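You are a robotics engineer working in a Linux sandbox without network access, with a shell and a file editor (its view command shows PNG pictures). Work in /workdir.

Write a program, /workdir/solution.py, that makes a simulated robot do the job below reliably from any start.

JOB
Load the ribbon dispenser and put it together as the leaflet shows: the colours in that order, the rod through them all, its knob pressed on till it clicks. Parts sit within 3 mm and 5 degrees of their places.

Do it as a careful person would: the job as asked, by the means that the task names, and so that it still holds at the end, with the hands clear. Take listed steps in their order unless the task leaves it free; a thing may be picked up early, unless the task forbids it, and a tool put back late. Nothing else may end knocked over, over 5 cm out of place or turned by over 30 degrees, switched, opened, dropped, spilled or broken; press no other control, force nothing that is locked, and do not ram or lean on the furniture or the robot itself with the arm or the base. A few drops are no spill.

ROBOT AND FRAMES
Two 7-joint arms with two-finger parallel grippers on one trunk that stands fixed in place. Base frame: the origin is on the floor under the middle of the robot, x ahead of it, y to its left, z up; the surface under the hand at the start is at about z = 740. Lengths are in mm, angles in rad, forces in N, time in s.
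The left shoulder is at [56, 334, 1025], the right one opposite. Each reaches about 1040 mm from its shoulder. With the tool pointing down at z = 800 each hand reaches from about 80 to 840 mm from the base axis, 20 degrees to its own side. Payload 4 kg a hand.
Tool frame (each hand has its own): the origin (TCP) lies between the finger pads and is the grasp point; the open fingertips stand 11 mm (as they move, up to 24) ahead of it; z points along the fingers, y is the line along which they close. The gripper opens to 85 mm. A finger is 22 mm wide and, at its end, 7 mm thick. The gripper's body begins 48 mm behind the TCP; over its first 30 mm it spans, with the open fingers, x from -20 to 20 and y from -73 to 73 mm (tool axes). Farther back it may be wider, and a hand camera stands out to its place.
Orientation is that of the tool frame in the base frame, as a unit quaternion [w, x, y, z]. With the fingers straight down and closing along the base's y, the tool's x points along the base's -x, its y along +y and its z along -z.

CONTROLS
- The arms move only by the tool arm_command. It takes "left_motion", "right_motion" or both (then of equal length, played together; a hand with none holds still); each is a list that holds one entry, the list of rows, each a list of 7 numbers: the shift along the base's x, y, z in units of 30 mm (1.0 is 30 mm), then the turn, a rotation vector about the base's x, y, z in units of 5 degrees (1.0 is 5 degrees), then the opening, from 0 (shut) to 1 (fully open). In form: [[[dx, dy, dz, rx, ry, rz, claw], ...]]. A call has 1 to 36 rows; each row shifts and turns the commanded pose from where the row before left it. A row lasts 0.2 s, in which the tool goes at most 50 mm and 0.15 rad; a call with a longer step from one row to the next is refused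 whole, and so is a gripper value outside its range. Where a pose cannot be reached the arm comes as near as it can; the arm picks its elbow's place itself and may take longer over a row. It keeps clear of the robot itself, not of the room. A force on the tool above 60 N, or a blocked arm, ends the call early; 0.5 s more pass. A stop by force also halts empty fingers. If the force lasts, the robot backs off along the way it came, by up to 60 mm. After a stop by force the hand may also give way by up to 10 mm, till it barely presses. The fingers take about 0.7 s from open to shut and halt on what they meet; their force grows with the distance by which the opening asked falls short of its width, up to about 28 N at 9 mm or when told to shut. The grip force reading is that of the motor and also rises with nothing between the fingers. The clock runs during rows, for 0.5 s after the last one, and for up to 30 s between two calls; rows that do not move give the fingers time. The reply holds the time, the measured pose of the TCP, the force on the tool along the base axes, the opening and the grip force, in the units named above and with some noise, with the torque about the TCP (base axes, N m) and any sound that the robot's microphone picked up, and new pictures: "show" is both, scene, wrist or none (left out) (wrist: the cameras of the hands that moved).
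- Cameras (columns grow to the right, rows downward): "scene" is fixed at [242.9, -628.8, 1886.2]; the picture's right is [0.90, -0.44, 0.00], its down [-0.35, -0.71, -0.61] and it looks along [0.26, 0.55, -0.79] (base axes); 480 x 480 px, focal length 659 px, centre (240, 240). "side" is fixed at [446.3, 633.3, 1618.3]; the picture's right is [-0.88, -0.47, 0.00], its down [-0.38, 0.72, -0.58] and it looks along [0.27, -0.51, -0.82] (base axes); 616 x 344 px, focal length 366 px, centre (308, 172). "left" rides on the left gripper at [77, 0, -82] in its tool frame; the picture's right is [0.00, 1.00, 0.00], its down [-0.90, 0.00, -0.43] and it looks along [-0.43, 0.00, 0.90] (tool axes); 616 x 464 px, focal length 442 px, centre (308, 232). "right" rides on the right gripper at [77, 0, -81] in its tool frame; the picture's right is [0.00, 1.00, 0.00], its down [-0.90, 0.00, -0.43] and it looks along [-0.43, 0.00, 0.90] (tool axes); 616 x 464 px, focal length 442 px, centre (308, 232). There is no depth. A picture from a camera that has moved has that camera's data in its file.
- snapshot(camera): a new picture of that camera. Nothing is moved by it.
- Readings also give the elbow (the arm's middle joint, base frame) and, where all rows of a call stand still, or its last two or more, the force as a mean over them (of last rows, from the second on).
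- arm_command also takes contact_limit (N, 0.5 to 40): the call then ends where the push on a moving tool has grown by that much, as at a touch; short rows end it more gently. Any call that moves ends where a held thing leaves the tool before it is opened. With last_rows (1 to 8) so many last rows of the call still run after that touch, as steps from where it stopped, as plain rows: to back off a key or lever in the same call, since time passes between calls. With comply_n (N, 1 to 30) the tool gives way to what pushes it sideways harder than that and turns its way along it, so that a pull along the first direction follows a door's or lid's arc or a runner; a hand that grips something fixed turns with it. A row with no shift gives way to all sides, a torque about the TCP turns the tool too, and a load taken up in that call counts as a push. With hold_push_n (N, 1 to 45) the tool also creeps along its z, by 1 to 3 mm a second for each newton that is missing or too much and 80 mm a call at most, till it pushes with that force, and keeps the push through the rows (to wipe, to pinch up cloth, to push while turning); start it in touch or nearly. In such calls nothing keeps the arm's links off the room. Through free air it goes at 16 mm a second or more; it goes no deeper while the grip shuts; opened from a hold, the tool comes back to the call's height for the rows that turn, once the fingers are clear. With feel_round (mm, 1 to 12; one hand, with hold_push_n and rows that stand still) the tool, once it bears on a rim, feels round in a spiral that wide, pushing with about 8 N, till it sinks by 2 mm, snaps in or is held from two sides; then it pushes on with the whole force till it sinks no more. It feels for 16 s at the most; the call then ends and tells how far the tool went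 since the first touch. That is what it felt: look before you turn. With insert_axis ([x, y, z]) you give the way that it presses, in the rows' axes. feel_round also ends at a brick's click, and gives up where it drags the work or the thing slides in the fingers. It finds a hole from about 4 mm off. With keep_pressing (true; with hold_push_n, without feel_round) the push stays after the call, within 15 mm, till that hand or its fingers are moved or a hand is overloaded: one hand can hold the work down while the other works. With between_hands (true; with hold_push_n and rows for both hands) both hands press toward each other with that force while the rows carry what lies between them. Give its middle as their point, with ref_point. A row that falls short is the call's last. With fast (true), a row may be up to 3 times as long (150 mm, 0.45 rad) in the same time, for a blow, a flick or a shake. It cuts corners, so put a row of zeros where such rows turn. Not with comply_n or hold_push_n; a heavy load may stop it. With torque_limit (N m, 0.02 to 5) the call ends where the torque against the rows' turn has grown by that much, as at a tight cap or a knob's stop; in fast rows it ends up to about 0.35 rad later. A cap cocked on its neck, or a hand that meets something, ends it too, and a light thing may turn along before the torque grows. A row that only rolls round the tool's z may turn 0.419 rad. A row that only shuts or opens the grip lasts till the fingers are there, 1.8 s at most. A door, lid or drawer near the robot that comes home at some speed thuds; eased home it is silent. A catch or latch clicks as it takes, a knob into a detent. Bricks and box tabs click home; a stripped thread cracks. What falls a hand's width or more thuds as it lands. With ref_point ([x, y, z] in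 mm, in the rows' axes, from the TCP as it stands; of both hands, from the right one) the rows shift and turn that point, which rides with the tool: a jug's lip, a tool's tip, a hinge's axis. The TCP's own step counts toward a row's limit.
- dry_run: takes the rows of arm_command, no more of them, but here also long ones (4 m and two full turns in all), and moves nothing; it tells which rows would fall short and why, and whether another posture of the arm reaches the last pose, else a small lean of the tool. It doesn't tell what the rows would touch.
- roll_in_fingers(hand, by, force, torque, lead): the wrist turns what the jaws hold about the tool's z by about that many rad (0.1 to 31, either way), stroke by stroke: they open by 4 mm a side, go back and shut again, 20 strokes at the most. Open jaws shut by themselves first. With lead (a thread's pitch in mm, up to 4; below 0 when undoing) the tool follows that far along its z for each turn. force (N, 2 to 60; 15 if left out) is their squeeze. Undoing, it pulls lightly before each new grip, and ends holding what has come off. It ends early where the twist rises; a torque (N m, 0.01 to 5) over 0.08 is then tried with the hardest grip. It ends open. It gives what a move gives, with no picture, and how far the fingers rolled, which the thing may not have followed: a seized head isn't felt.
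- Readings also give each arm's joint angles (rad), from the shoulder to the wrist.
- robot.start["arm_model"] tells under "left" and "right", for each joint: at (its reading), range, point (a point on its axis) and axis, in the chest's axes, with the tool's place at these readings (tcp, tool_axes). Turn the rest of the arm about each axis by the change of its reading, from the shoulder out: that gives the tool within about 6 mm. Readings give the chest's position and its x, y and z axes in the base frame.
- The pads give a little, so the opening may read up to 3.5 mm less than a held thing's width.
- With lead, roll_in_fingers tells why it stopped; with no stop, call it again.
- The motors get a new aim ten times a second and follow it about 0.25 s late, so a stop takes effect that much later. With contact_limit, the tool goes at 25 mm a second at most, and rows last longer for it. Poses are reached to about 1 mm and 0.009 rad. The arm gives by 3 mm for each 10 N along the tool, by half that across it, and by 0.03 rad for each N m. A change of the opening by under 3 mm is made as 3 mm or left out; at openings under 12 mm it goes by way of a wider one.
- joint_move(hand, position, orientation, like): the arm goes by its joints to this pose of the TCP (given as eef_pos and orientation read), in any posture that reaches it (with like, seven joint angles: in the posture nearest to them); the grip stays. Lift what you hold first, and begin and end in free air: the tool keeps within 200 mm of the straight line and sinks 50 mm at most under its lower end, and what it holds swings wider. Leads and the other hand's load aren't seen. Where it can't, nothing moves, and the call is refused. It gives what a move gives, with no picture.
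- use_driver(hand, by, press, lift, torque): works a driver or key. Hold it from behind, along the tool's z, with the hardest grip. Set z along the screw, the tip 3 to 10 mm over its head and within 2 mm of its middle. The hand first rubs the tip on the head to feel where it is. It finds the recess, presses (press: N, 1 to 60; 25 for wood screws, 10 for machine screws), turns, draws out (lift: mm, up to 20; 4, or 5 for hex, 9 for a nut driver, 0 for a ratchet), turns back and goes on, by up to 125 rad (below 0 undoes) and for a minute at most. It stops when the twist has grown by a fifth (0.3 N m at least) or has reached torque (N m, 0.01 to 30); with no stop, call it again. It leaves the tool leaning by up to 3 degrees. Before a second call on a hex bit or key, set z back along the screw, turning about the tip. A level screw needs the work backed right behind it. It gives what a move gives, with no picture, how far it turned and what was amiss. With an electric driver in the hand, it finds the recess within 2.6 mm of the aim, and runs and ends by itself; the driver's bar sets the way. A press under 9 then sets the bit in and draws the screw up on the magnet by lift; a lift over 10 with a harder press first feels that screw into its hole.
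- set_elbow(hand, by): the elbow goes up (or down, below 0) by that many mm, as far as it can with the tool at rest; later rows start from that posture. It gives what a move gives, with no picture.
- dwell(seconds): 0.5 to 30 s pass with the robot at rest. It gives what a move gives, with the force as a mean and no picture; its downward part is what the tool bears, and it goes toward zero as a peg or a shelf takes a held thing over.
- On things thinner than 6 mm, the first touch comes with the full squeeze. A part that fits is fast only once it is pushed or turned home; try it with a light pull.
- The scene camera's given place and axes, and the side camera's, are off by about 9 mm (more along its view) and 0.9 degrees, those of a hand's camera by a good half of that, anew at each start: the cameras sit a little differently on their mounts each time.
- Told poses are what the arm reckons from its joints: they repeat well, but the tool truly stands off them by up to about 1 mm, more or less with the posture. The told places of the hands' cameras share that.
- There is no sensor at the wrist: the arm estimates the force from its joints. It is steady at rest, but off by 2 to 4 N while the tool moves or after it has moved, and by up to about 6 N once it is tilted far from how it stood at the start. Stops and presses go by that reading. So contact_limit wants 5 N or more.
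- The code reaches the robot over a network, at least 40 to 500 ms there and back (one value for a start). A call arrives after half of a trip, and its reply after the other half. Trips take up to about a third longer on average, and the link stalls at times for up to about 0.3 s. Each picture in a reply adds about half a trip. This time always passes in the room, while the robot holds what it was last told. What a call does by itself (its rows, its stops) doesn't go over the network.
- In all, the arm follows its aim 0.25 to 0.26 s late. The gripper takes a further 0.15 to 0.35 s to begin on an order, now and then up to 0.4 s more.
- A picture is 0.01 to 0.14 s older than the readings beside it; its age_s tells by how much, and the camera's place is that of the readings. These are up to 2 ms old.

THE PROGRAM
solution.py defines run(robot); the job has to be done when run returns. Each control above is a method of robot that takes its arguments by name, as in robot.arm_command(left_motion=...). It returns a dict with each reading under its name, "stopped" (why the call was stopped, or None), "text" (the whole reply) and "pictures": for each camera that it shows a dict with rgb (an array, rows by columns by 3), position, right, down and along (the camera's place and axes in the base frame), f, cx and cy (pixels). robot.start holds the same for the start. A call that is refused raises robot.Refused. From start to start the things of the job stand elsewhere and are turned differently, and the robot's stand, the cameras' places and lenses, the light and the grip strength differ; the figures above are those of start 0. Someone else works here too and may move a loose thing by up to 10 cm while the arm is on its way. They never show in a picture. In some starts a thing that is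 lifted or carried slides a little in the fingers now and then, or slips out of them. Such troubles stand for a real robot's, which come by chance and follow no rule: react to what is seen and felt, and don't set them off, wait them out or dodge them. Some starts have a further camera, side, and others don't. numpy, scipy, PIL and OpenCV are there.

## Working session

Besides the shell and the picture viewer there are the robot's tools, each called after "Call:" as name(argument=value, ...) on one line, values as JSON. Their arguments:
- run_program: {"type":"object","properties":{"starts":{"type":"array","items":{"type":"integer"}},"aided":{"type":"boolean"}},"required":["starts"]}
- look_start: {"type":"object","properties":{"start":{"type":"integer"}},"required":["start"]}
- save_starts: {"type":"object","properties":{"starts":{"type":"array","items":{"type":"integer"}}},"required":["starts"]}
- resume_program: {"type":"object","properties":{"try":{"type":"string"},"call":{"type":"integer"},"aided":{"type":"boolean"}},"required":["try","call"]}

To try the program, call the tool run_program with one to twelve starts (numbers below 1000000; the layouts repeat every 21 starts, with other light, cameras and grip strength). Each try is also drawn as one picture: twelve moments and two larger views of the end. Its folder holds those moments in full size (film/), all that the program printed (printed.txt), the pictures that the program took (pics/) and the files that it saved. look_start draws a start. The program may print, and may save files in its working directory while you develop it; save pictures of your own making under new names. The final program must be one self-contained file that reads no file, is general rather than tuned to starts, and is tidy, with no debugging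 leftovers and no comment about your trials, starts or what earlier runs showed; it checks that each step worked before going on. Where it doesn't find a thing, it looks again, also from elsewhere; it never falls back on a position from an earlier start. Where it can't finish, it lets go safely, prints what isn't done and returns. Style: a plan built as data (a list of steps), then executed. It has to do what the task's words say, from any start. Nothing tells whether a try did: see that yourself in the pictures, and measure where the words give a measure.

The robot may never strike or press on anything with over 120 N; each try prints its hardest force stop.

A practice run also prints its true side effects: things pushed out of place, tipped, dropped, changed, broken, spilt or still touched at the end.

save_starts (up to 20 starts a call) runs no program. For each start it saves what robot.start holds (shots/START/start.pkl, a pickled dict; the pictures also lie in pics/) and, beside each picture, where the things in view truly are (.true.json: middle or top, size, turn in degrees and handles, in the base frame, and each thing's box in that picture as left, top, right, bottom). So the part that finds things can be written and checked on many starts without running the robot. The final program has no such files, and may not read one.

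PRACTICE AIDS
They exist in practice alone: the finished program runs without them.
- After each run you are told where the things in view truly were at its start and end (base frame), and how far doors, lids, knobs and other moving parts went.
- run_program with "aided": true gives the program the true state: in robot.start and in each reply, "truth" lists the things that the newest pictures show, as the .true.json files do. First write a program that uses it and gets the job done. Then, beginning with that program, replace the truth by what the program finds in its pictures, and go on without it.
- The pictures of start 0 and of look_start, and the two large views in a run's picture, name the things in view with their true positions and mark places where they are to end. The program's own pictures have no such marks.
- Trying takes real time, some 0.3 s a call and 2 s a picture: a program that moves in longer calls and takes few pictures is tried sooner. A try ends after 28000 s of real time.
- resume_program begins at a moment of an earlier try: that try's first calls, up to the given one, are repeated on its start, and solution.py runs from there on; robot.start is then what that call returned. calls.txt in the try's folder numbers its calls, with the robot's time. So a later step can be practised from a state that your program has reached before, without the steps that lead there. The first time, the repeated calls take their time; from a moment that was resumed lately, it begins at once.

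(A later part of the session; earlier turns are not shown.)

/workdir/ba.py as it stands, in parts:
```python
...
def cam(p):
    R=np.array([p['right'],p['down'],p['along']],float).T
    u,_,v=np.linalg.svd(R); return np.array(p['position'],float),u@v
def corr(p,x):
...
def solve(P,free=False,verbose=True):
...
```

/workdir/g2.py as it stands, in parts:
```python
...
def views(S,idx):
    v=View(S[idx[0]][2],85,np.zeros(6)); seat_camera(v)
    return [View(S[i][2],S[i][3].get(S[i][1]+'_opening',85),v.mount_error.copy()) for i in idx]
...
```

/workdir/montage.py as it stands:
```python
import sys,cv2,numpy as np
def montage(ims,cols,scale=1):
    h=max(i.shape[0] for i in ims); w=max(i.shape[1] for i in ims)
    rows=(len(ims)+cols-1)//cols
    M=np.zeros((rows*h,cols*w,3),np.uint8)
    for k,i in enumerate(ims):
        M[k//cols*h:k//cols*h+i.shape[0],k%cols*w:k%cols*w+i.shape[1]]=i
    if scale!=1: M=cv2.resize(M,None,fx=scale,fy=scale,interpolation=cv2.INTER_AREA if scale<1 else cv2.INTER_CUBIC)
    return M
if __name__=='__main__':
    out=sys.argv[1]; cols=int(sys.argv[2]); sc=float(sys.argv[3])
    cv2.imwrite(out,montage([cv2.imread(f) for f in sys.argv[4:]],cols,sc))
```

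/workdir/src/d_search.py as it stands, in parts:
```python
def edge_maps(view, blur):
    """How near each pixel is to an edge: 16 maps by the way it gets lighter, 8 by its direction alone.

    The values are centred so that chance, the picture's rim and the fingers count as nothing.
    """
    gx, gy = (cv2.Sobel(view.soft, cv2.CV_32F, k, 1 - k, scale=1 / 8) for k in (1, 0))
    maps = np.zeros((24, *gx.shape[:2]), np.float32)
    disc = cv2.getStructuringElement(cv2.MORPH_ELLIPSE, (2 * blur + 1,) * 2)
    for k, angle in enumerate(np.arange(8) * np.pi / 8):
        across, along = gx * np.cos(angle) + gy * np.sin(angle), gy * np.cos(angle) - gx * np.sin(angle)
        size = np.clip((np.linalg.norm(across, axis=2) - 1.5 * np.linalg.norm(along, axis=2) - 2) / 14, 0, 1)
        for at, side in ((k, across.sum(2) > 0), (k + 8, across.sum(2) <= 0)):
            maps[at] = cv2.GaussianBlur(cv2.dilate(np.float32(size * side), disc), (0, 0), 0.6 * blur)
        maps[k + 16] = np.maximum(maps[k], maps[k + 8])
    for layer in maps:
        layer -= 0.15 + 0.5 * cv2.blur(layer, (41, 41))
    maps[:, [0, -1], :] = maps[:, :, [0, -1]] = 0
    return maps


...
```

View /workdir/v/a.png

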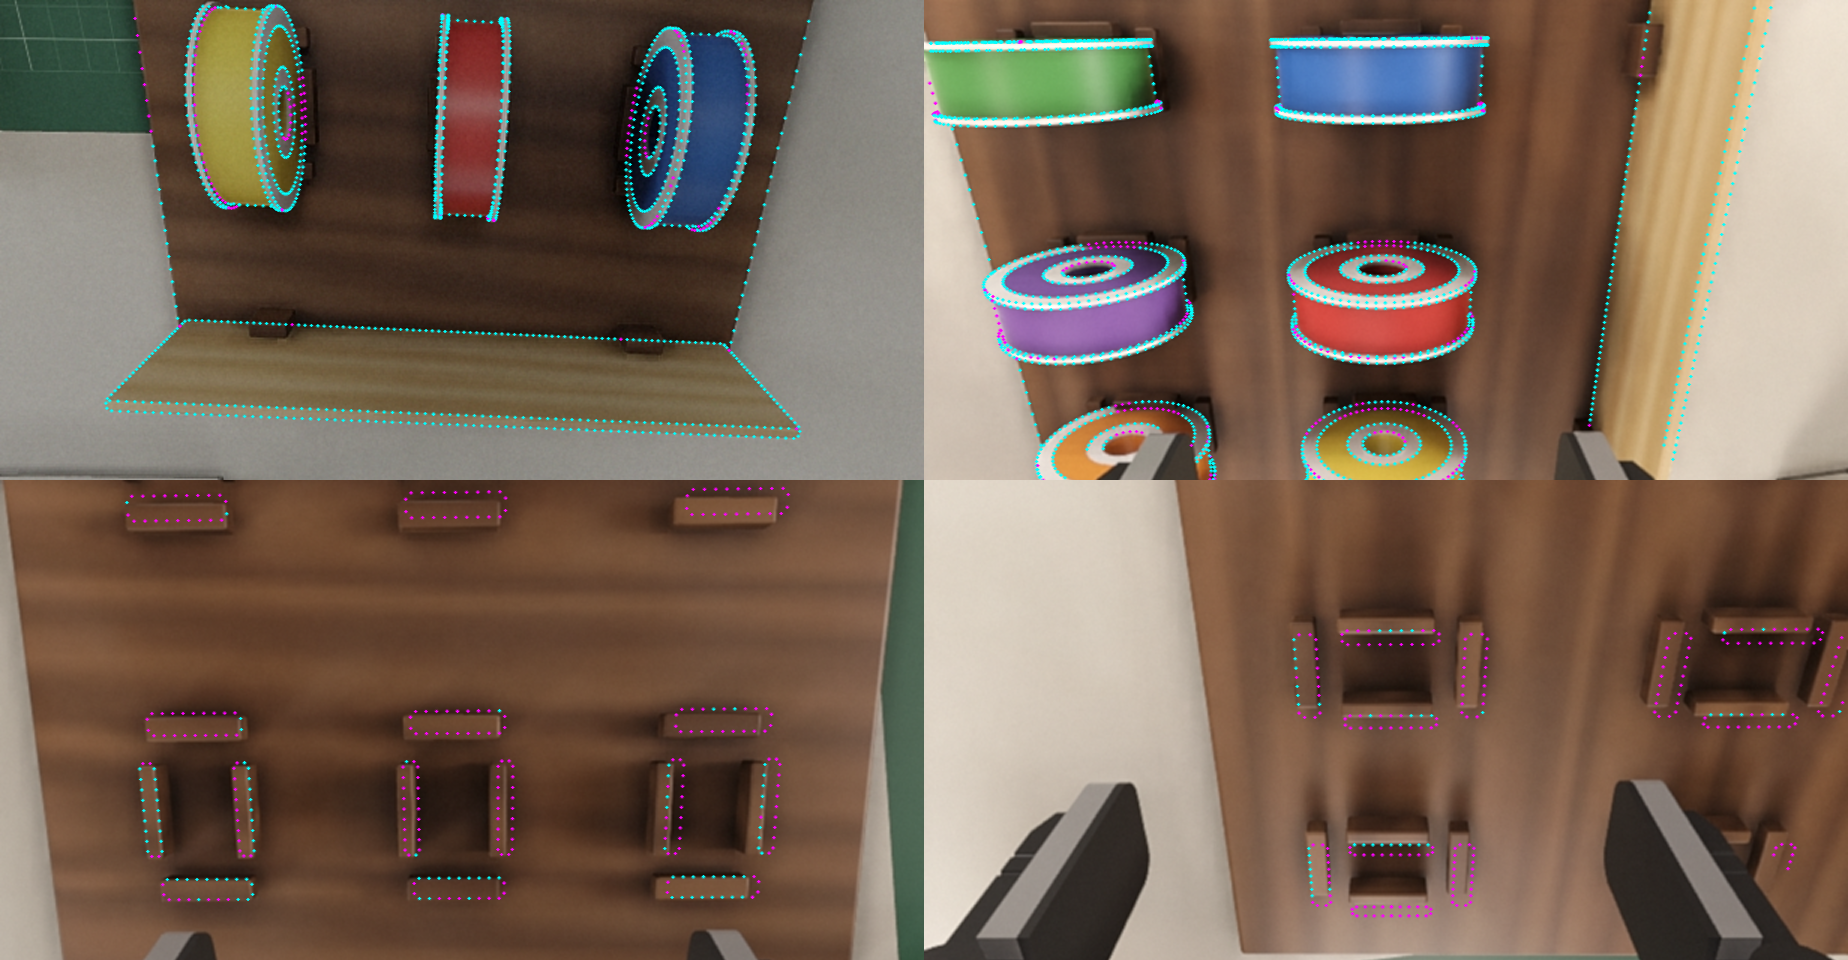

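```bash
cd /workdir; mkdir -p old; cp -r src old/src_v0; mv ba.py ba00*.pkl ex?.py lib?.py m?.py f?.py g?.py models_dev.py mounts.pkl old/
cat > src/a_geom.py <<'E'
"""Load the ribbon dispenser and put it together as its leaflet shows.

Every part is found by fitting its edges to the hand cameras' pictures.  The job is a
list of steps (see make_plan); each one is done, checked by eye and, if need be, repeated.
Lengths are in mm, angles in degrees unless said otherwise, poses are 4 x 4 matrices.
"""
from dataclasses import dataclass, field
from functools import cache
from itertools import pairwise, product

import cv2
import numpy as np
from scipy.optimize import linear_sum_assignment
from scipy.spatial.transform import Rotation

# ---------------------------------------------------------------- poses

X, Y, Z = np.eye(3)
SAME = np.eye(4)
SIDES = (1, -1)
TABLE = 740.0


def shift(*offset):
    pose = np.eye(4)
    pose[:3, 3] = np.ravel(offset)
    return pose


def nudge(six):
    """The pose of a shift (mm) and a rotation vector (rad)."""
    pose = shift(six[:3])
    pose[:3, :3] = Rotation.from_rotvec(six[3:]).as_matrix()
    return pose


def turn(axis, degrees):
    return nudge(np.r_[0, 0, 0, np.radians(degrees) * axis])


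def flat(x, y, z, yaw=0):
    return shift(x, y, z) @ turn(Z, yaw)


def inv(pose):
    return np.linalg.inv(pose)


def about(pivot, motion):
    """A motion that is given in the pivot's axes."""
    return pivot @ motion @ inv(pivot)


def place(pose, points):
    return np.asarray(points, float) @ pose[:3, :3].T + pose[:3, 3]


def unit(vectors):
    return vectors / np.maximum(np.linalg.norm(vectors, axis=-1, keepdims=True), 1e-9)


def heading(pose):
    """How far the pose's y axis is turned about the vertical."""
    return np.degrees(np.arctan2(-pose[0, 1], pose[1, 1]))


def rotation(pose):
    return np.degrees(Rotation.from_matrix(pose[:3, :3]).as_rotvec())


def distance(pose, other):
    return np.linalg.norm(pose[:3, 3] - other[:3, 3])


def steps(half_range, step):
    return np.arange(-(half_range // step), half_range // step + 1) * step


def grid(half_range, step, axes=(X, Y)):
    ticks = [steps(half_range, step)] * len(axes)
    return np.stack(np.meshgrid(*ticks), -1).reshape(-1, len(axes)) @ np.array(axes)


E
cat > src/b_shape.py <<'E'
# ---------------------------------------------------------------- shapes
# A part's x points to the dispenser's back, its y to the left, its z up.

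class Shape:
    """The edges that a camera sees of a thing, and the convex solids that hide what is behind."""

    def __init__(self, spacing=2.5):
        self.spacing = spacing
        self.edges = []     # points, their directions, their lighter sides (zero if not known)
        self.tubes = []     # points on the axis, the axis, the radii there, the taper
        self.solids = []    # outward normals and their distances

    def shares(self, length):
        count = max(2, round(length / self.spacing))
        return (np.arange(count)[:, None] + 0.5) / count

    @staticmethod
    def spokes(axis, count):
        angles = (np.arange(count)[:, None] + 0.5) * 2 * np.pi / count
        return np.cos(angles) * X + np.sin(angles) * np.cross(axis, X)

    def line(self, *corners, lighter=0):
        for a, b in pairwise(np.array(corners, float)):
            points = a + self.shares(np.linalg.norm(b - a)) * (b - a)
            self.edges.append((points, 0 * points + unit(b - a), 0 * points + lighter))

    def ring(self, centre, axis, radius, outward=0, lighter=0):
        spokes = self.spokes(axis, max(12, round(2 * np.pi * radius / self.spacing)))
        self.edges.append((centre + radius * spokes, np.cross(axis, spokes), outward * spokes + lighter))

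    def block(self, a, b):
        self.solids.append((np.vstack([np.eye(3), -np.eye(3)]), np.r_[np.maximum(a, b), -np.minimum(a, b)]))

    def drum(self, a, b, radius):
        axis = unit(np.subtract(b, a))
        spokes = self.spokes(axis, 24)
        self.solids.append((np.vstack([spokes, axis, -axis]), np.r_[spokes @ a + 0.99 * radius, axis @ b, -axis @ a]))

    def lathe(self, axis, profile, origin=(0, 0, 0), rims=True):
        """A turned solid, given by pairs of a distance along the axis and a radius."""
        for (a, from_radius), (b, to_radius) in pairwise(profile):
            if b > a:
                self.drum(origin + a * axis, origin + b * axis, min(from_radius, to_radius))
            if b > a + 3:
                shares, growth = self.shares(b - a), to_radius - from_radius
                self.tubes.append((origin + (a + shares * (b - a)) * axis, axis, from_radius + shares * growth, growth / (b - a)))
        for at, radius in profile * rims:
            self.ring(origin + at * axis, axis, radius)

    def include(self, other, at):
        self.edges += [(points + at, *rest) for points, *rest in other.edges]
        self.tubes += [(centres + at, *rest) for centres, *rest in other.tubes]
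        self.solids += [(normals, limits + normals @ at) for normals, limits in other.solids]

    def outline(self, eye):
        """Edge points, their directions and their lighter sides, as seen from the eye."""
        pieces = list(self.edges)
        for centres, axis, radii, taper in self.tubes:
            to_eye = eye - centres[0]
            along = to_eye @ axis
            to_eye -= along * axis
            sine = (radii[0, 0] + taper * along) / np.linalg.norm(to_eye)
            for side in SIDES * int(abs(sine) < 1):
                spoke = sine * unit(to_eye) + side * np.sqrt(1 - sine ** 2) * np.cross(axis, unit(to_eye))
                pieces.append((centres + radii * spoke, 0 * centres + axis + taper * spoke, 0 * centres))
        return [np.vstack(column) for column in zip(*pieces)]

    def hides(self, points, eye):
        hidden = np.zeros(len(points), bool)
        for normals, limits in self.solids:
            rate = (eye - points) @ normals.T + 1e-9
            crossing = (limits - 0.2 - points @ normals.T) / rate
            enters = np.where(rate < 0, crossing, 0).max(1, initial=0)
            leaves = np.where(rate > 0, crossing, 1).min(1, initial=1)
            hidden |= enters < leaves
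        return hidden


def fingertip(opening):
    """How far the fingertips stand ahead of the TCP."""
    return np.interp(opening, [0, 9, 25, 38, 51, 68, 85], [25, 24.7, 23.5, 22, 19.9, 16.3, 11.7])


@cache
def finger_solids(opening):
    shape, inner, tip = Shape(), opening / 2, fingertip(opening)
    for side in SIDES:
        for width, near, far, short in ((11.5, -0.5, 7, 1), (13.5, 6, 14.5, 9), (19.5, 6, 46, 32)):
            shape.block((-width, side * (inner + near), -60), (width, side * (inner + far), tip - short))
    return shape


@cache
def open_finger_edges():
    shape = Shape(1.2)
    for side in SIDES:
        pad, seam, back = side * 42.45, side * 43.8, side * 48.9
        shape.line((11.8, seam, 7), (11.8, seam, -23), lighter=side * Y)
        shape.line((11.8, back, -3), (11.8, back, -23), lighter=-side * Y)
        for z in (8, -25.6):
            shape.line((11.8, seam, z), (11.8, back, z), lighter=Z)
        shape.line((6, pad, 11.7), (-6, pad, 11.7), lighter=Z)
        shape.line((-10.2, pad, 6), (-10.2, pad, -14), lighter=-X)
    return shape


HALF_DEPTH, HALF_LENGTH, INSIDE = 46, 114, 102      # the frame's outer sizes and its walls' inner faces
FLOOR, AXLE, WALL_TOP, PEG_TOP = 11, 40, 77, 84     # heights in the frame
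GROOVE, PEG, PITCH = 37, 108, 34                    # middles of the grooves and the pegs; from pocket to pocket
PLATE_END, GUIDE_HEIGHT, PANEL_HEIGHT = 106.5, 35.7, 65.3
REEL_RADIUS, HOLDER_TOP = 28.7, 8


def frame_shape():
    shape, near, far = Shape(), GROOVE - 2.5, GROOVE + 2.5
    shape.block((-HALF_DEPTH, -HALF_LENGTH, 0), (HALF_DEPTH, HALF_LENGTH, FLOOR))
    for end in SIDES:
        inner, peg, outer, face = end * INSIDE, end * PEG, end * HALF_LENGTH, end * HALF_DEPTH
        shape.line((face, -INSIDE, FLOOR), (face, INSIDE, FLOOR))
        shape.line((face, -HALF_LENGTH, 0), (face, HALF_LENGTH, 0))
        shape.block((-near, inner, 0), (near, outer, WALL_TOP))
        shape.block((-HALF_DEPTH, peg, 0), (HALF_DEPTH, outer, WALL_TOP))
        shape.line((-near, inner, WALL_TOP), (near, inner, WALL_TOP))
        shape.lathe(Z, [(WALL_TOP, 2.9), (PEG_TOP - 2, 2.9)], (0, peg, 0), rims=False)
        shape.ring((0, peg, WALL_TOP), Z, 2.9, outward=1)
        for z in (0, WALL_TOP):
            shape.line((-HALF_DEPTH, outer, z), (HALF_DEPTH, outer, z))
        for y in (inner, outer):
            shape.ring((0, y, AXLE), Y, 5.15, outward=1)
        for side in SIDES:
            x, a, b = side * HALF_DEPTH, side * near, side * far
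            shape.block((b, inner, 0), (x, outer, WALL_TOP))
            shape.line((x, outer, 0), (x, outer, WALL_TOP), (x, inner, WALL_TOP), (x, inner, FLOOR))
            shape.line((x, inner, WALL_TOP), (b, inner, WALL_TOP))
            shape.line((a, peg, WALL_TOP), (a, inner, WALL_TOP), (a, inner, FLOOR), lighter=-side * X)
            shape.line((b, peg, WALL_TOP), (b, inner, WALL_TOP), (b, inner, FLOOR), lighter=side * X)
            shape.line((a, peg, WALL_TOP), (b, peg, WALL_TOP), lighter=end * Y)
    for y in steps(INSIDE, PITCH):
        shape.block((-26.7, max(y - 7, -INSIDE), 0), (26.7, min(y + 7, INSIDE), 28.5))
        for side in SIDES:
            if abs(y + 7 * side) < INSIDE:
                shape.line((-25, y + 7 * side, 28.5), (25, y + 7 * side, 28.5), lighter=-side * Y)
            if abs(y) < INSIDE:
                shape.line((26.7 * side, y - 5, 28.5), (26.7 * side, y + 5, 28.5))
    return shape


def reel_shape():
    shape = Shape()
    shape.lathe(Y, [(-7.5, 27.5), (7.5, 27.5)], rims=False)
    for side in SIDES:
        inner, outer = 7.5 * side * Y, 9.15 * side * Y
        shape.drum(inner, outer, REEL_RADIUS)
        shape.ring(outer, Y, REEL_RADIUS)
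        for radius in (27.5, REEL_RADIUS):
            shape.ring(inner, Y, radius, lighter=side * Y)
        for radius, outward in ((23.7, 1), (12.8, -1), (7.5, 1)):
            shape.ring(outer, Y, radius, outward)
    return shape


def rod_shape():
    """Its origin is the shoulder of the head."""
    shape = Shape(2)
    shape.lathe(Y, [(-20, 9), (-18, 11), (-2, 11)])
    shape.lathe(Y, [(-2, 11), (0, 9), (0, 4.6), (235, 4.6), (241, 1.4)], rims=False)
    shape.ring(241 * Y, Y, 1.4)
    return shape


def knob_shape():
    """Its origin is the mouth of the hole."""
    shape = Shape(1.5)
    shape.lathe(Y, [(0, 10.6), (18, 10.6), (20, 8.8)])
    shape.ring(0 * Y, Y, 4.6, outward=1)
    return shape


def plate_shape(height, notch=0):
    shape, low = Shape(), height - notch
    shape.block((-2, -PLATE_END, 0), (2, PLATE_END, low))
    cuts = [PITCH * (k - 2.5) + side * 9 for k in range(6 if notch else 0) for side in (-1, 1)]
    corners = []
    for a, b in np.reshape([-PLATE_END, *cuts, PLATE_END], (-1, 2)):
        shape.block((-2, a, 0), (2, b, height))
        corners += [(a, low), (a, height), (b, height), (b, low)]
        for y in (a, b):
            shape.line((-2, y, height), (2, y, height))
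    corners = [(-PLATE_END, 0), *corners[1:-1], (PLATE_END, 0), (-PLATE_END, 0)]
    for side in SIDES:
        shape.line(*[(2 * side, y, z) for y, z in corners])
        shape.line((-2, side * PLATE_END, 0), (2, side * PLATE_END, 0))
    return shape


def lid_shape():
    shape = Shape(2)
    shape.line(*[(a * HALF_DEPTH, b * 114.4, 2.8) for a, b in ((1, 1), (1, -1), (-1, -1), (-1, 1), (1, 1))])
    shape.lathe(Z, [(3, 7), (19, 7)], rims=False)
    shape.lathe(Z, [(19.5, 11), (25.5, 11)])
    for end in SIDES:
        shape.ring((0, end * PEG, 2.8), Z, 3.4)
    return shape


def holder_shape(half_depth, half_length, load=()):
    """A slab, with the shapes that stand on it."""
    shape = Shape(4)
    shape.block((-half_depth, -half_length, 0), (half_depth, half_length, 7.3))
    for side, z in product(SIDES, (0, 7.3)):
        x, y = side * half_depth, side * half_length
        shape.line((x, -half_length, z), (x, half_length, z), lighter=side * X)
        shape.line((-half_depth, y, z), (half_depth, y, z), lighter=side * Y)
    for other, at in load:
        shape.include(other, at)
    return shape


E
cat > src/c_vision.py <<'E'
# ---------------------------------------------------------------- seeing

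def slack(mm, degrees):
    """How far a pose may be off, along and about three axes."""
    return np.r_[np.broadcast_to(mm, 3), np.radians(np.broadcast_to(degrees, 3))]


MOUNT = shift(77, 0, -81.3) @ turn(Y, -25.5) @ turn(Z, 90)
MOUNT_SLACK, ARM_SLACK = slack((5, 5, 10), 0.7), slack(0.5, 0.08)
RESTING, HELD, LOOSE = slack((4, 4, 0.15), (0.08, 0.08, 3)), slack((4, 4, 0.2), (0.15, 0.15, 3)), slack(4, 3)


@dataclass(eq=False)
class Body:
    """A shape at a pose.  It slides in its pivot's xy plane and turns about the pivot's z axis."""
    shape: Shape
    pose: np.ndarray = None
    pivot: np.ndarray = field(default_factory=SAME.copy)
    seen: int = 0           # edge points that the last fit expected in view
    match: float = 0.0      # the share of them that it found


class View:
    """A hand camera's picture with the pose that it was taken from."""

    def __init__(self, picture, opening, mount_error):
        told = shift(picture["position"])
        axes = np.array([picture["right"], picture["down"], picture["along"]]).T
        told[:3, :3] = Rotation.from_matrix(axes).as_matrix()
        self.tool = told @ inv(MOUNT)
        self.opening = round(float(opening))
        self.mount_error, self.arm_error = mount_error.copy(), np.zeros(6)
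        self.f = picture["f"]
        self.centre = np.array([picture["cx"], picture["cy"]]) - 0.5
        self.image = cv2.GaussianBlur(np.asarray(picture["rgb"], np.float32), (0, 0), 0.7)
        self.size = np.array(self.image.shape[1::-1])
        self.maps = None

    @property
    def camera(self):
        return self.tool @ MOUNT @ nudge(self.mount_error + self.arm_error)

    def fingers(self, shape=None):
        return Body(shape or finger_solids(self.opening), self.camera @ inv(MOUNT @ nudge(self.mount_error)))

    def pixels(self, points):
        local = place(inv(self.camera), points)
        return local[..., :2] / np.maximum(local[..., 2:], 1) * self.f + self.centre

    def colours(self, pixels):
        pixels = np.asarray(pixels, np.float32)
        return cv2.remap(self.image, pixels[..., 0], pixels[..., 1], cv2.INTER_LINEAR, borderMode=cv2.BORDER_REPLICATE)

    def shows(self, points, bodies):
        """Which points lie in the picture with none of the bodies in front of them."""
        pixels, eye = self.pixels(points), self.camera[:3, 3]
        clear = np.all((pixels > 3) & (pixels < self.size - 4), axis=1)
        for body in bodies:
            back = inv(body.pose)
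            clear[clear] = ~body.shape.hides(place(back, points[clear]), place(back, eye))
        return clear

    def edges(self, pose, points, tangents, lighter):
        """Where edge points fall, the way across them and whether it leads to their lighter side."""
        start, ahead, aside = (self.pixels(place(pose, points + 0.1 * step)) for step in (0, tangents, lighter))
        across = unit(ahead - start)[:, ::-1] * [1, -1]
        return start, across, np.sum(unit(aside - start) * across, 1)

    def edge_maps(self):
        """How near each pixel is to an edge: 16 maps by the way it gets lighter, 8 by its direction alone.

        What chance would give, and the picture's rim, count as nothing.
        """
        if self.maps is None:
            gx, gy = (cv2.Sobel(self.image, cv2.CV_32F, k, 1 - k, scale=1 / 8) for k in (1, 0))
            maps = self.maps = np.zeros((24, *gx.shape[:2]), np.float32)
            disc = cv2.getStructuringElement(cv2.MORPH_ELLIPSE, (7, 7))
            for k, angle in enumerate(np.arange(8) * np.pi / 8):
                across, along = gx * np.cos(angle) + gy * np.sin(angle), gy * np.cos(angle) - gx * np.sin(angle)
                size = np.clip((np.linalg.norm(across, axis=2) - 1.5 * np.linalg.norm(along, axis=2) - 2) / 14, 0, 1)
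                for at, side in ((k, across.sum(2) > 0), (k + 8, across.sum(2) <= 0)):
                    maps[at] = cv2.GaussianBlur(cv2.dilate(np.float32(size * side), disc), (0, 0), 1.8)
                maps[k + 16] = np.maximum(maps[k], maps[k + 8])
            for layer in maps:
                layer -= 0.15 + 0.5 * cv2.blur(layer, (41, 41))
            maps[:, [0, -1], :] = maps[:, :, [0, -1]] = 0
        return self.maps


def search(view, shape, poses, shifts, keep=1, apart=12, screens=()):
    """The likeliest of the poses, each tried at each of the shifts."""
    maps, camera = view.edge_maps(), view.camera
    scores = np.zeros((len(poses), len(shifts)))
    moves = np.float32(shifts @ camera[:3, :3])[:, None]
    for row, pose in zip(scores, poses):
        eye = place(inv(pose), camera[:3, 3])
        outline = shape.outline(eye)
        shown = view.shows(place(pose, outline[0]), screens) if screens else True
        shown = np.flatnonzero(shown & ~shape.hides(outline[0], eye))
        if len(shown):
            outline = [column[shown[::1 + len(shown) // 200]] for column in outline]
            _, across, side = view.edges(pose, *outline)
            layers = np.round(np.arctan2(across[:, 1], across[:, 0]) * 8 / np.pi).astype(int)
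            layers = np.where(abs(side) > 0.3, (layers + 8 * (side < 0)) % 16, 16 + layers % 8)
            local = np.float32(place(inv(camera) @ pose, outline[0])) + moves
            scale = view.f / np.maximum(local[..., 2], 1)
            u, v = (np.clip(local[..., k] * scale + np.float32(view.centre[k] + 0.5), 0, view.size[k] - 1) for k in (0, 1))
            row += maps[layers, v.astype(int), u.astype(int)].mean(1)
    spots = np.array([pose[:3, 3] for pose in poses])[:, None] + shifts
    found = []
    while len(found) < keep and scores.max() > -np.inf:
        at = np.unravel_index(scores.argmax(), scores.shape)
        found.append(shift(shifts[at[1]]) @ poses[at[0]])
        scores[np.linalg.norm(spots - spots[at], axis=2) < apart] = -np.inf
    return found


class Trace:
    """A body's visible edge points in one view, each with the picture's edges across it."""

    def __init__(self, view, body, screens, reach):
        outline = body.shape.outline(place(inv(body.pose), view.camera[:3, 3]))
        shown = view.shows(place(body.pose, outline[0]), screens)
        self.points = outline[0][shown]
        if not shown.any():
            return
        self.start, self.across, side = view.edges(body.pose, *[column[shown] for column in outline])
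        ticks, along = steps(reach + 2, 1), self.across[:, None, ::-1] * [1, -1]
        line = self.start[:, None] + ticks[:, None] * self.across[:, None]
        profile = sum(view.colours(line + k * along) for k in (-1.3, 0, 1.3)) / 3
        slope = (profile[:, 2:] - profile[:, :-2]) / 2
        size = np.linalg.norm(slope, axis=2)
        size[np.sign(slope.sum(2)) * side[:, None] < -0.3] = 0
        before, here, after = size[:, :-2], size[:, 1:-1], size[:, 2:]
        peak = (here > before) & (here >= after) & (here > 3.5)
        self.at = ticks[2:-2] + np.where(peak, (after - before) / np.maximum(4 * here - 2 * before - 2 * after, 1e-6), 0)
        self.strength = np.where(peak, np.sqrt(np.minimum(here, 40) / 40), 0)

    def pull(self, view, pose, width):
        """Each point's distance from its likeliest edge, its weight, its place and the distance's gradient."""
        local = place(inv(view.camera) @ pose, self.points)
        pixels = local[:, :2] / local[:, 2:] * view.f + view.centre
        gaps = np.sum((pixels - self.start) * self.across, 1)[:, None] - self.at
        best = np.argmax(self.strength / (1 + (gaps / width) ** 2), 1)[:, None]
        gap = np.take_along_axis(gaps, best, 1)[:, 0]
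        weight = np.take_along_axis(self.strength, best, 1)[:, 0] / (1 + (gap / width) ** 2) ** 2
        gradient = np.c_[self.across, -np.sum(self.across * local[:, :2], 1) / local[:, 2]] * view.f / local[:, 2:]
        return gap, weight, local, gradient


def fit(views, free, screens=(), reach=7, calibrate=False):
    """Move bodies, each within the slack that free gives it, till their edges lie on those in the pictures.

    With calibrate, the views (all of one camera, with open fingers) are moved too, which
    tells how the camera sits on its hand.
    """
    bodies = list(free)
    pivots = [body.pose @ body.pivot for body in bodies]
    slacks = list(free.values()) + ([ARM_SLACK] * len(views) + [MOUNT_SLACK]) * calibrate
    state, stiffness = np.zeros((len(slacks), 6)), 1 / np.concatenate(slacks) ** 2
    if calibrate:
        state[len(bodies):] = [view.arm_error for view in views] + [views[0].mount_error]
    for stage_reach, width in ((reach, reach * 0.6), (reach, reach * 0.35), (4, 1.4), (3, 0.8)):
        traces = []
        for v, view in enumerate(views):
            in_front = [*bodies, *screens, view.fingers()]
            traces += [(v, b, Trace(view, body, in_front, stage_reach)) for b, body in enumerate(bodies)]
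            if calibrate:
                traces.append((v, None, Trace(view, view.fingers(open_finger_edges()), [], 2 * stage_reach)))
        for _ in range(5):
            normal, pull, tally = np.diag(stiffness), stiffness * state.ravel(), np.zeros((len(bodies), 2))
            for v, b, trace in traces:
                if not len(trace.points):
                    continue
                view = views[v]
                gap, weight, local, gradient = trace.pull(view, view.fingers().pose if b is None else bodies[b].pose, width)
                by_camera = -np.c_[gradient, np.cross(local, gradient)]
                blocks = {len(slacks) - 1: by_camera} if calibrate else {}
                if b is not None:
                    own = gradient @ (inv(view.camera) @ bodies[b].pose @ bodies[b].pivot)[:3, :3]
                    blocks[b] = np.c_[own, np.cross(place(inv(bodies[b].pivot), trace.points), own)]
                    tally[b] += len(gap), np.sum((abs(gap) < 1.2) & (weight > 0))
                    if calibrate:
                        blocks[len(bodies) + v] = by_camera
                rows, at = np.hstack(list(blocks.values())), np.concatenate([6 * k + np.arange(6) for k in blocks])
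                weighted = rows.T * weight / width ** 2
                normal[np.ix_(at, at)] += weighted @ rows
                pull[at] += weighted @ gap
            state -= np.linalg.solve(normal, pull).reshape(-1, 6)
            for body, pivot, six in zip(bodies, pivots, state):
                body.pose = pivot @ nudge(six) @ inv(body.pivot)
            for view, six in zip(views * calibrate, state[len(bodies):]):
                view.arm_error, view.mount_error = six.copy(), state[-1].copy()
    for body, (seen, found) in zip(bodies, tally):
        body.seen, body.match = int(seen), found / max(seen, 30)


def fit_best(views, body, guesses, freedom, screens=(), needed=0.6):
    """Fit a body from each guess.  It takes the best pose, if that is good enough."""
    trials = [Body(body.shape, pose, body.pivot) for pose in guesses]
    for trial in trials:
        fit(views, {trial: freedom}, screens)
    best = max(trials, key=lambda trial: trial.match)
    body.seen, body.match = best.seen, best.match
    if best.match >= needed:
        body.pose = best.pose
    return best.match >= needed


def track(views, body, freedom, screens=(), span=10, swing=6, needed=0.6):
    """Refit a body that may have slid by the span and turned by the swing."""
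    view, pivot = views[0], body.pose @ body.pivot
    step = 3.5 * distance(pivot, view.camera) / view.f
    radius = np.linalg.norm(place(inv(body.pivot), body.shape.outline(1000 * unit(X + Z))[0])[:, :2], axis=1).max()
    poses = [about(pivot, turn(Z, angle)) @ body.pose for angle in steps(swing, np.degrees(step / radius))]
    shifts = grid(span, step, pivot[:3, :2].T)
    guesses = search(view, body.shape, poses, shifts, 2, 4 * step, [*screens, view.fingers()])
    return fit_best(views, body, [body.pose, *guesses], freedom, screens, needed)


def seat_camera(view):
    """Find how the camera sits on its hand, from the open fingers in its picture."""
    fingers, axes = view.fingers(open_finger_edges()), view.camera[:3, :3]
    seen, = search(view, fingers.shape, [fingers.pose], grid(13, 0.8, axes.T * [[1], [1], [2]]))
    view.mount_error[:3] += (fingers.pose[:3, 3] - seen[:3, 3]) @ axes
    fit([view], {}, calibrate=True)


def ribbon_hue(view, reel, screens):
    """The hue of a reel's ribbon and labels, with the picture's light greys taken as neutral."""
    spokes = Shape.spokes(Y, 40)
    points = np.vstack([27.6 * spokes + y * Y for y in (-4, 0, 4)] + [18 * spokes + 9.3 * side * Y for side in SIDES])
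    points = place(reel.pose, points)
    points = points[view.shows(points, [reel, *screens, view.fingers()])]
    if len(points) < 10:
        return np.nan
    pixels = view.image[::4, ::4].reshape(-1, 3)
    darkest = pixels.min(1)
    white = pixels[darkest >= np.percentile(darkest, 92)].mean(0)
    colour = np.median(view.colours(view.pixels(points)[None])[0], axis=0) / white
    return cv2.cvtColor(np.float32([[colour]]), cv2.COLOR_RGB2HSV)[0, 0, 0]


E
rm src/d_search.py
cat > dev.py <<'E'
import pickle,sys,json,time,glob
import numpy as np
np.set_printoptions(suppress=True,linewidth=200,precision=2)
for f in sorted(glob.glob('/workdir/src/*.py')): exec(compile(open(f).read(),f,'exec'))
from montage import montage
exec(open('/workdir/devtools.py').read())
def load(run): return pickle.load(open('/workdir/runs/%s/shots.pkl'%run,'rb'))
E
cat > devtools.py <<'E'
def draw(view,bodies,k=2,crop=None,screens=()):
    im=cv2.resize(view.image[...,::-1].astype('uint8'),None,fx=k,fy=k,interpolation=cv2.INTER_CUBIC)
    for b in bodies:
        t=Trace(view,b,list(bodies)+list(screens)+[view.fingers()],3)
        if not len(t.points): continue
        gap,w,_,_=t.pull(view,b.pose,0.8)
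        for p,g,ww in zip(t.start,gap,w):
            cv2.circle(im,tuple((((p+.5)*k-.5)*16).astype(int).tolist()),14,(255,255,0) if abs(g)<1.2 and ww>0 else (255,0,255),-1,cv2.LINE_AA,4)
    if crop is not None: im=im[int(crop[1]*k):int(crop[3]*k),int(crop[0]*k):int(crop[2]*k)]
    return im
def show(pose): return np.r_[pose[:3,3],rotation(pose)]
E
cat > t1.py <<'E'
from dev import *
REEL=reel_shape(); PANEL=plate_shape(PANEL_HEIGHT); GUIDE=plate_shape(GUIDE_HEIGHT,8); ROD=rod_shape(); KNOB=knob_shape(); LID=lid_shape(); FR=frame_shape()
st=[np.array((x,y,37.3)) for x in (-75.3,17) for y in (-65,0,65)]
RACK=holder_shape(125,109.6,[(REEL,a) for a in st]+[(PANEL,np.array((99.3,0,8)))])
BOARD=holder_shape(130,140,[(ROD,np.array((-54.5,-111,24.5))),(KNOB,np.array((-105.3,-10.3,19))),(GUIDE,np.array((-5,0,8.3))),(LID,np.array((77.7,0,20)))])
for k in (1,3,4,5,6,7):
    S=load('006_start%d'%k); out=[]
    for i,sh,c in ((0,BOARD,(700,-260)),(1,RACK,(680,350))):
        v=View(S[i][2],85,np.zeros(6)); seat_camera(v); t=time.time()
        g=search(v,sh,[flat(c[0]+d[0],c[1]+d[1],740,a) for d in grid(140,140) for a in steps(39,2)],grid(70,4),3)
        B=Body(sh); ok=fit_best([v],B,g,RESTING); out.append('%s %.2f %d t%.1f'%(show(B.pose)[[0,1,5]] if ok else None,B.match,B.seen,time.time()-t))
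    R=[Body(REEL,B.pose@shift(a)) for a in st]
    for r in R: track([v],r,RESTING,[q for q in R if q is not r])
    print(k,*out,[round(r.match,2) for r in R],np.round([ribbon_hue(v,r,[]) for r in R]))
E
python t1.py
```

```text
1 [ 711.36 -324.66   -0.08] 0.90 1277 t5.0 [702.52 303.87 -10.03] 0.84 2683 t11.0 [np.float64(0.81), np.float64(0.98), np.float64(0.75), np.float64(0.75), np.float64(0.97), np.float64(0.75)] [ 37. 294. 112.  50.   4. 225.]
3 [ 759.92 -173.67   -0.01] 0.90 1227 t5.1 [738.9  444.31  11.18] 0.85 2431 t10.6 [np.float64(0.9), np.float64(0.83), np.float64(0.82), np.float64(0.92), np.float64(0.84), np.float64(0.86)] [ 34. 273. 116.  50.   5. 222.]
4 [ 764.64 -180.62    1.97] 0.91 1209 t5.0 [725.06 468.05  -4.99] 0.80 2477 t11.2 [np.float64(0.79), np.float64(0.81), np.float64(0.82), np.float64(0.75), np.float64(0.8), np.float64(0.8)] [ 32. 277. 114.  52.   4. 214.]
5 [ 763.93 -282.58    1.38] 0.90 1191 t5.4 [729.54 357.34  -6.1 ] 0.86 2489 t10.9 [np.float64(0.89), np.float64(0.84), np.float64(0.89), np.float64(0.86), np.float64(0.83), np.float64(0.88)] [ 34. 293. 109.  50.   7. 220.]
6 [ 714.46 -355.31   -1.35] 0.87 1279 t5.1 [674.98 226.84  -2.13] 0.87 2718 t11.2 [np.float64(0.87), np.float64(0.92), np.float64(0.83), np.float64(0.86), np.float64(0.88), np.float64(0.84)] [ 33. 270. 106.  46.   4. 222.]
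7 [ 711.63 -190.45   -1.33] 0.81 1497 t5.1 [678.62 454.52  17.36] 0.84 2594 t10.7 [np.float64(0.79), np.float64(0.86), np.float64(0.87), np.float64(0.78), np.float64(0.86), np.float64(0.85)] [ 32. 279. 107.  49.   5. 214.]
```

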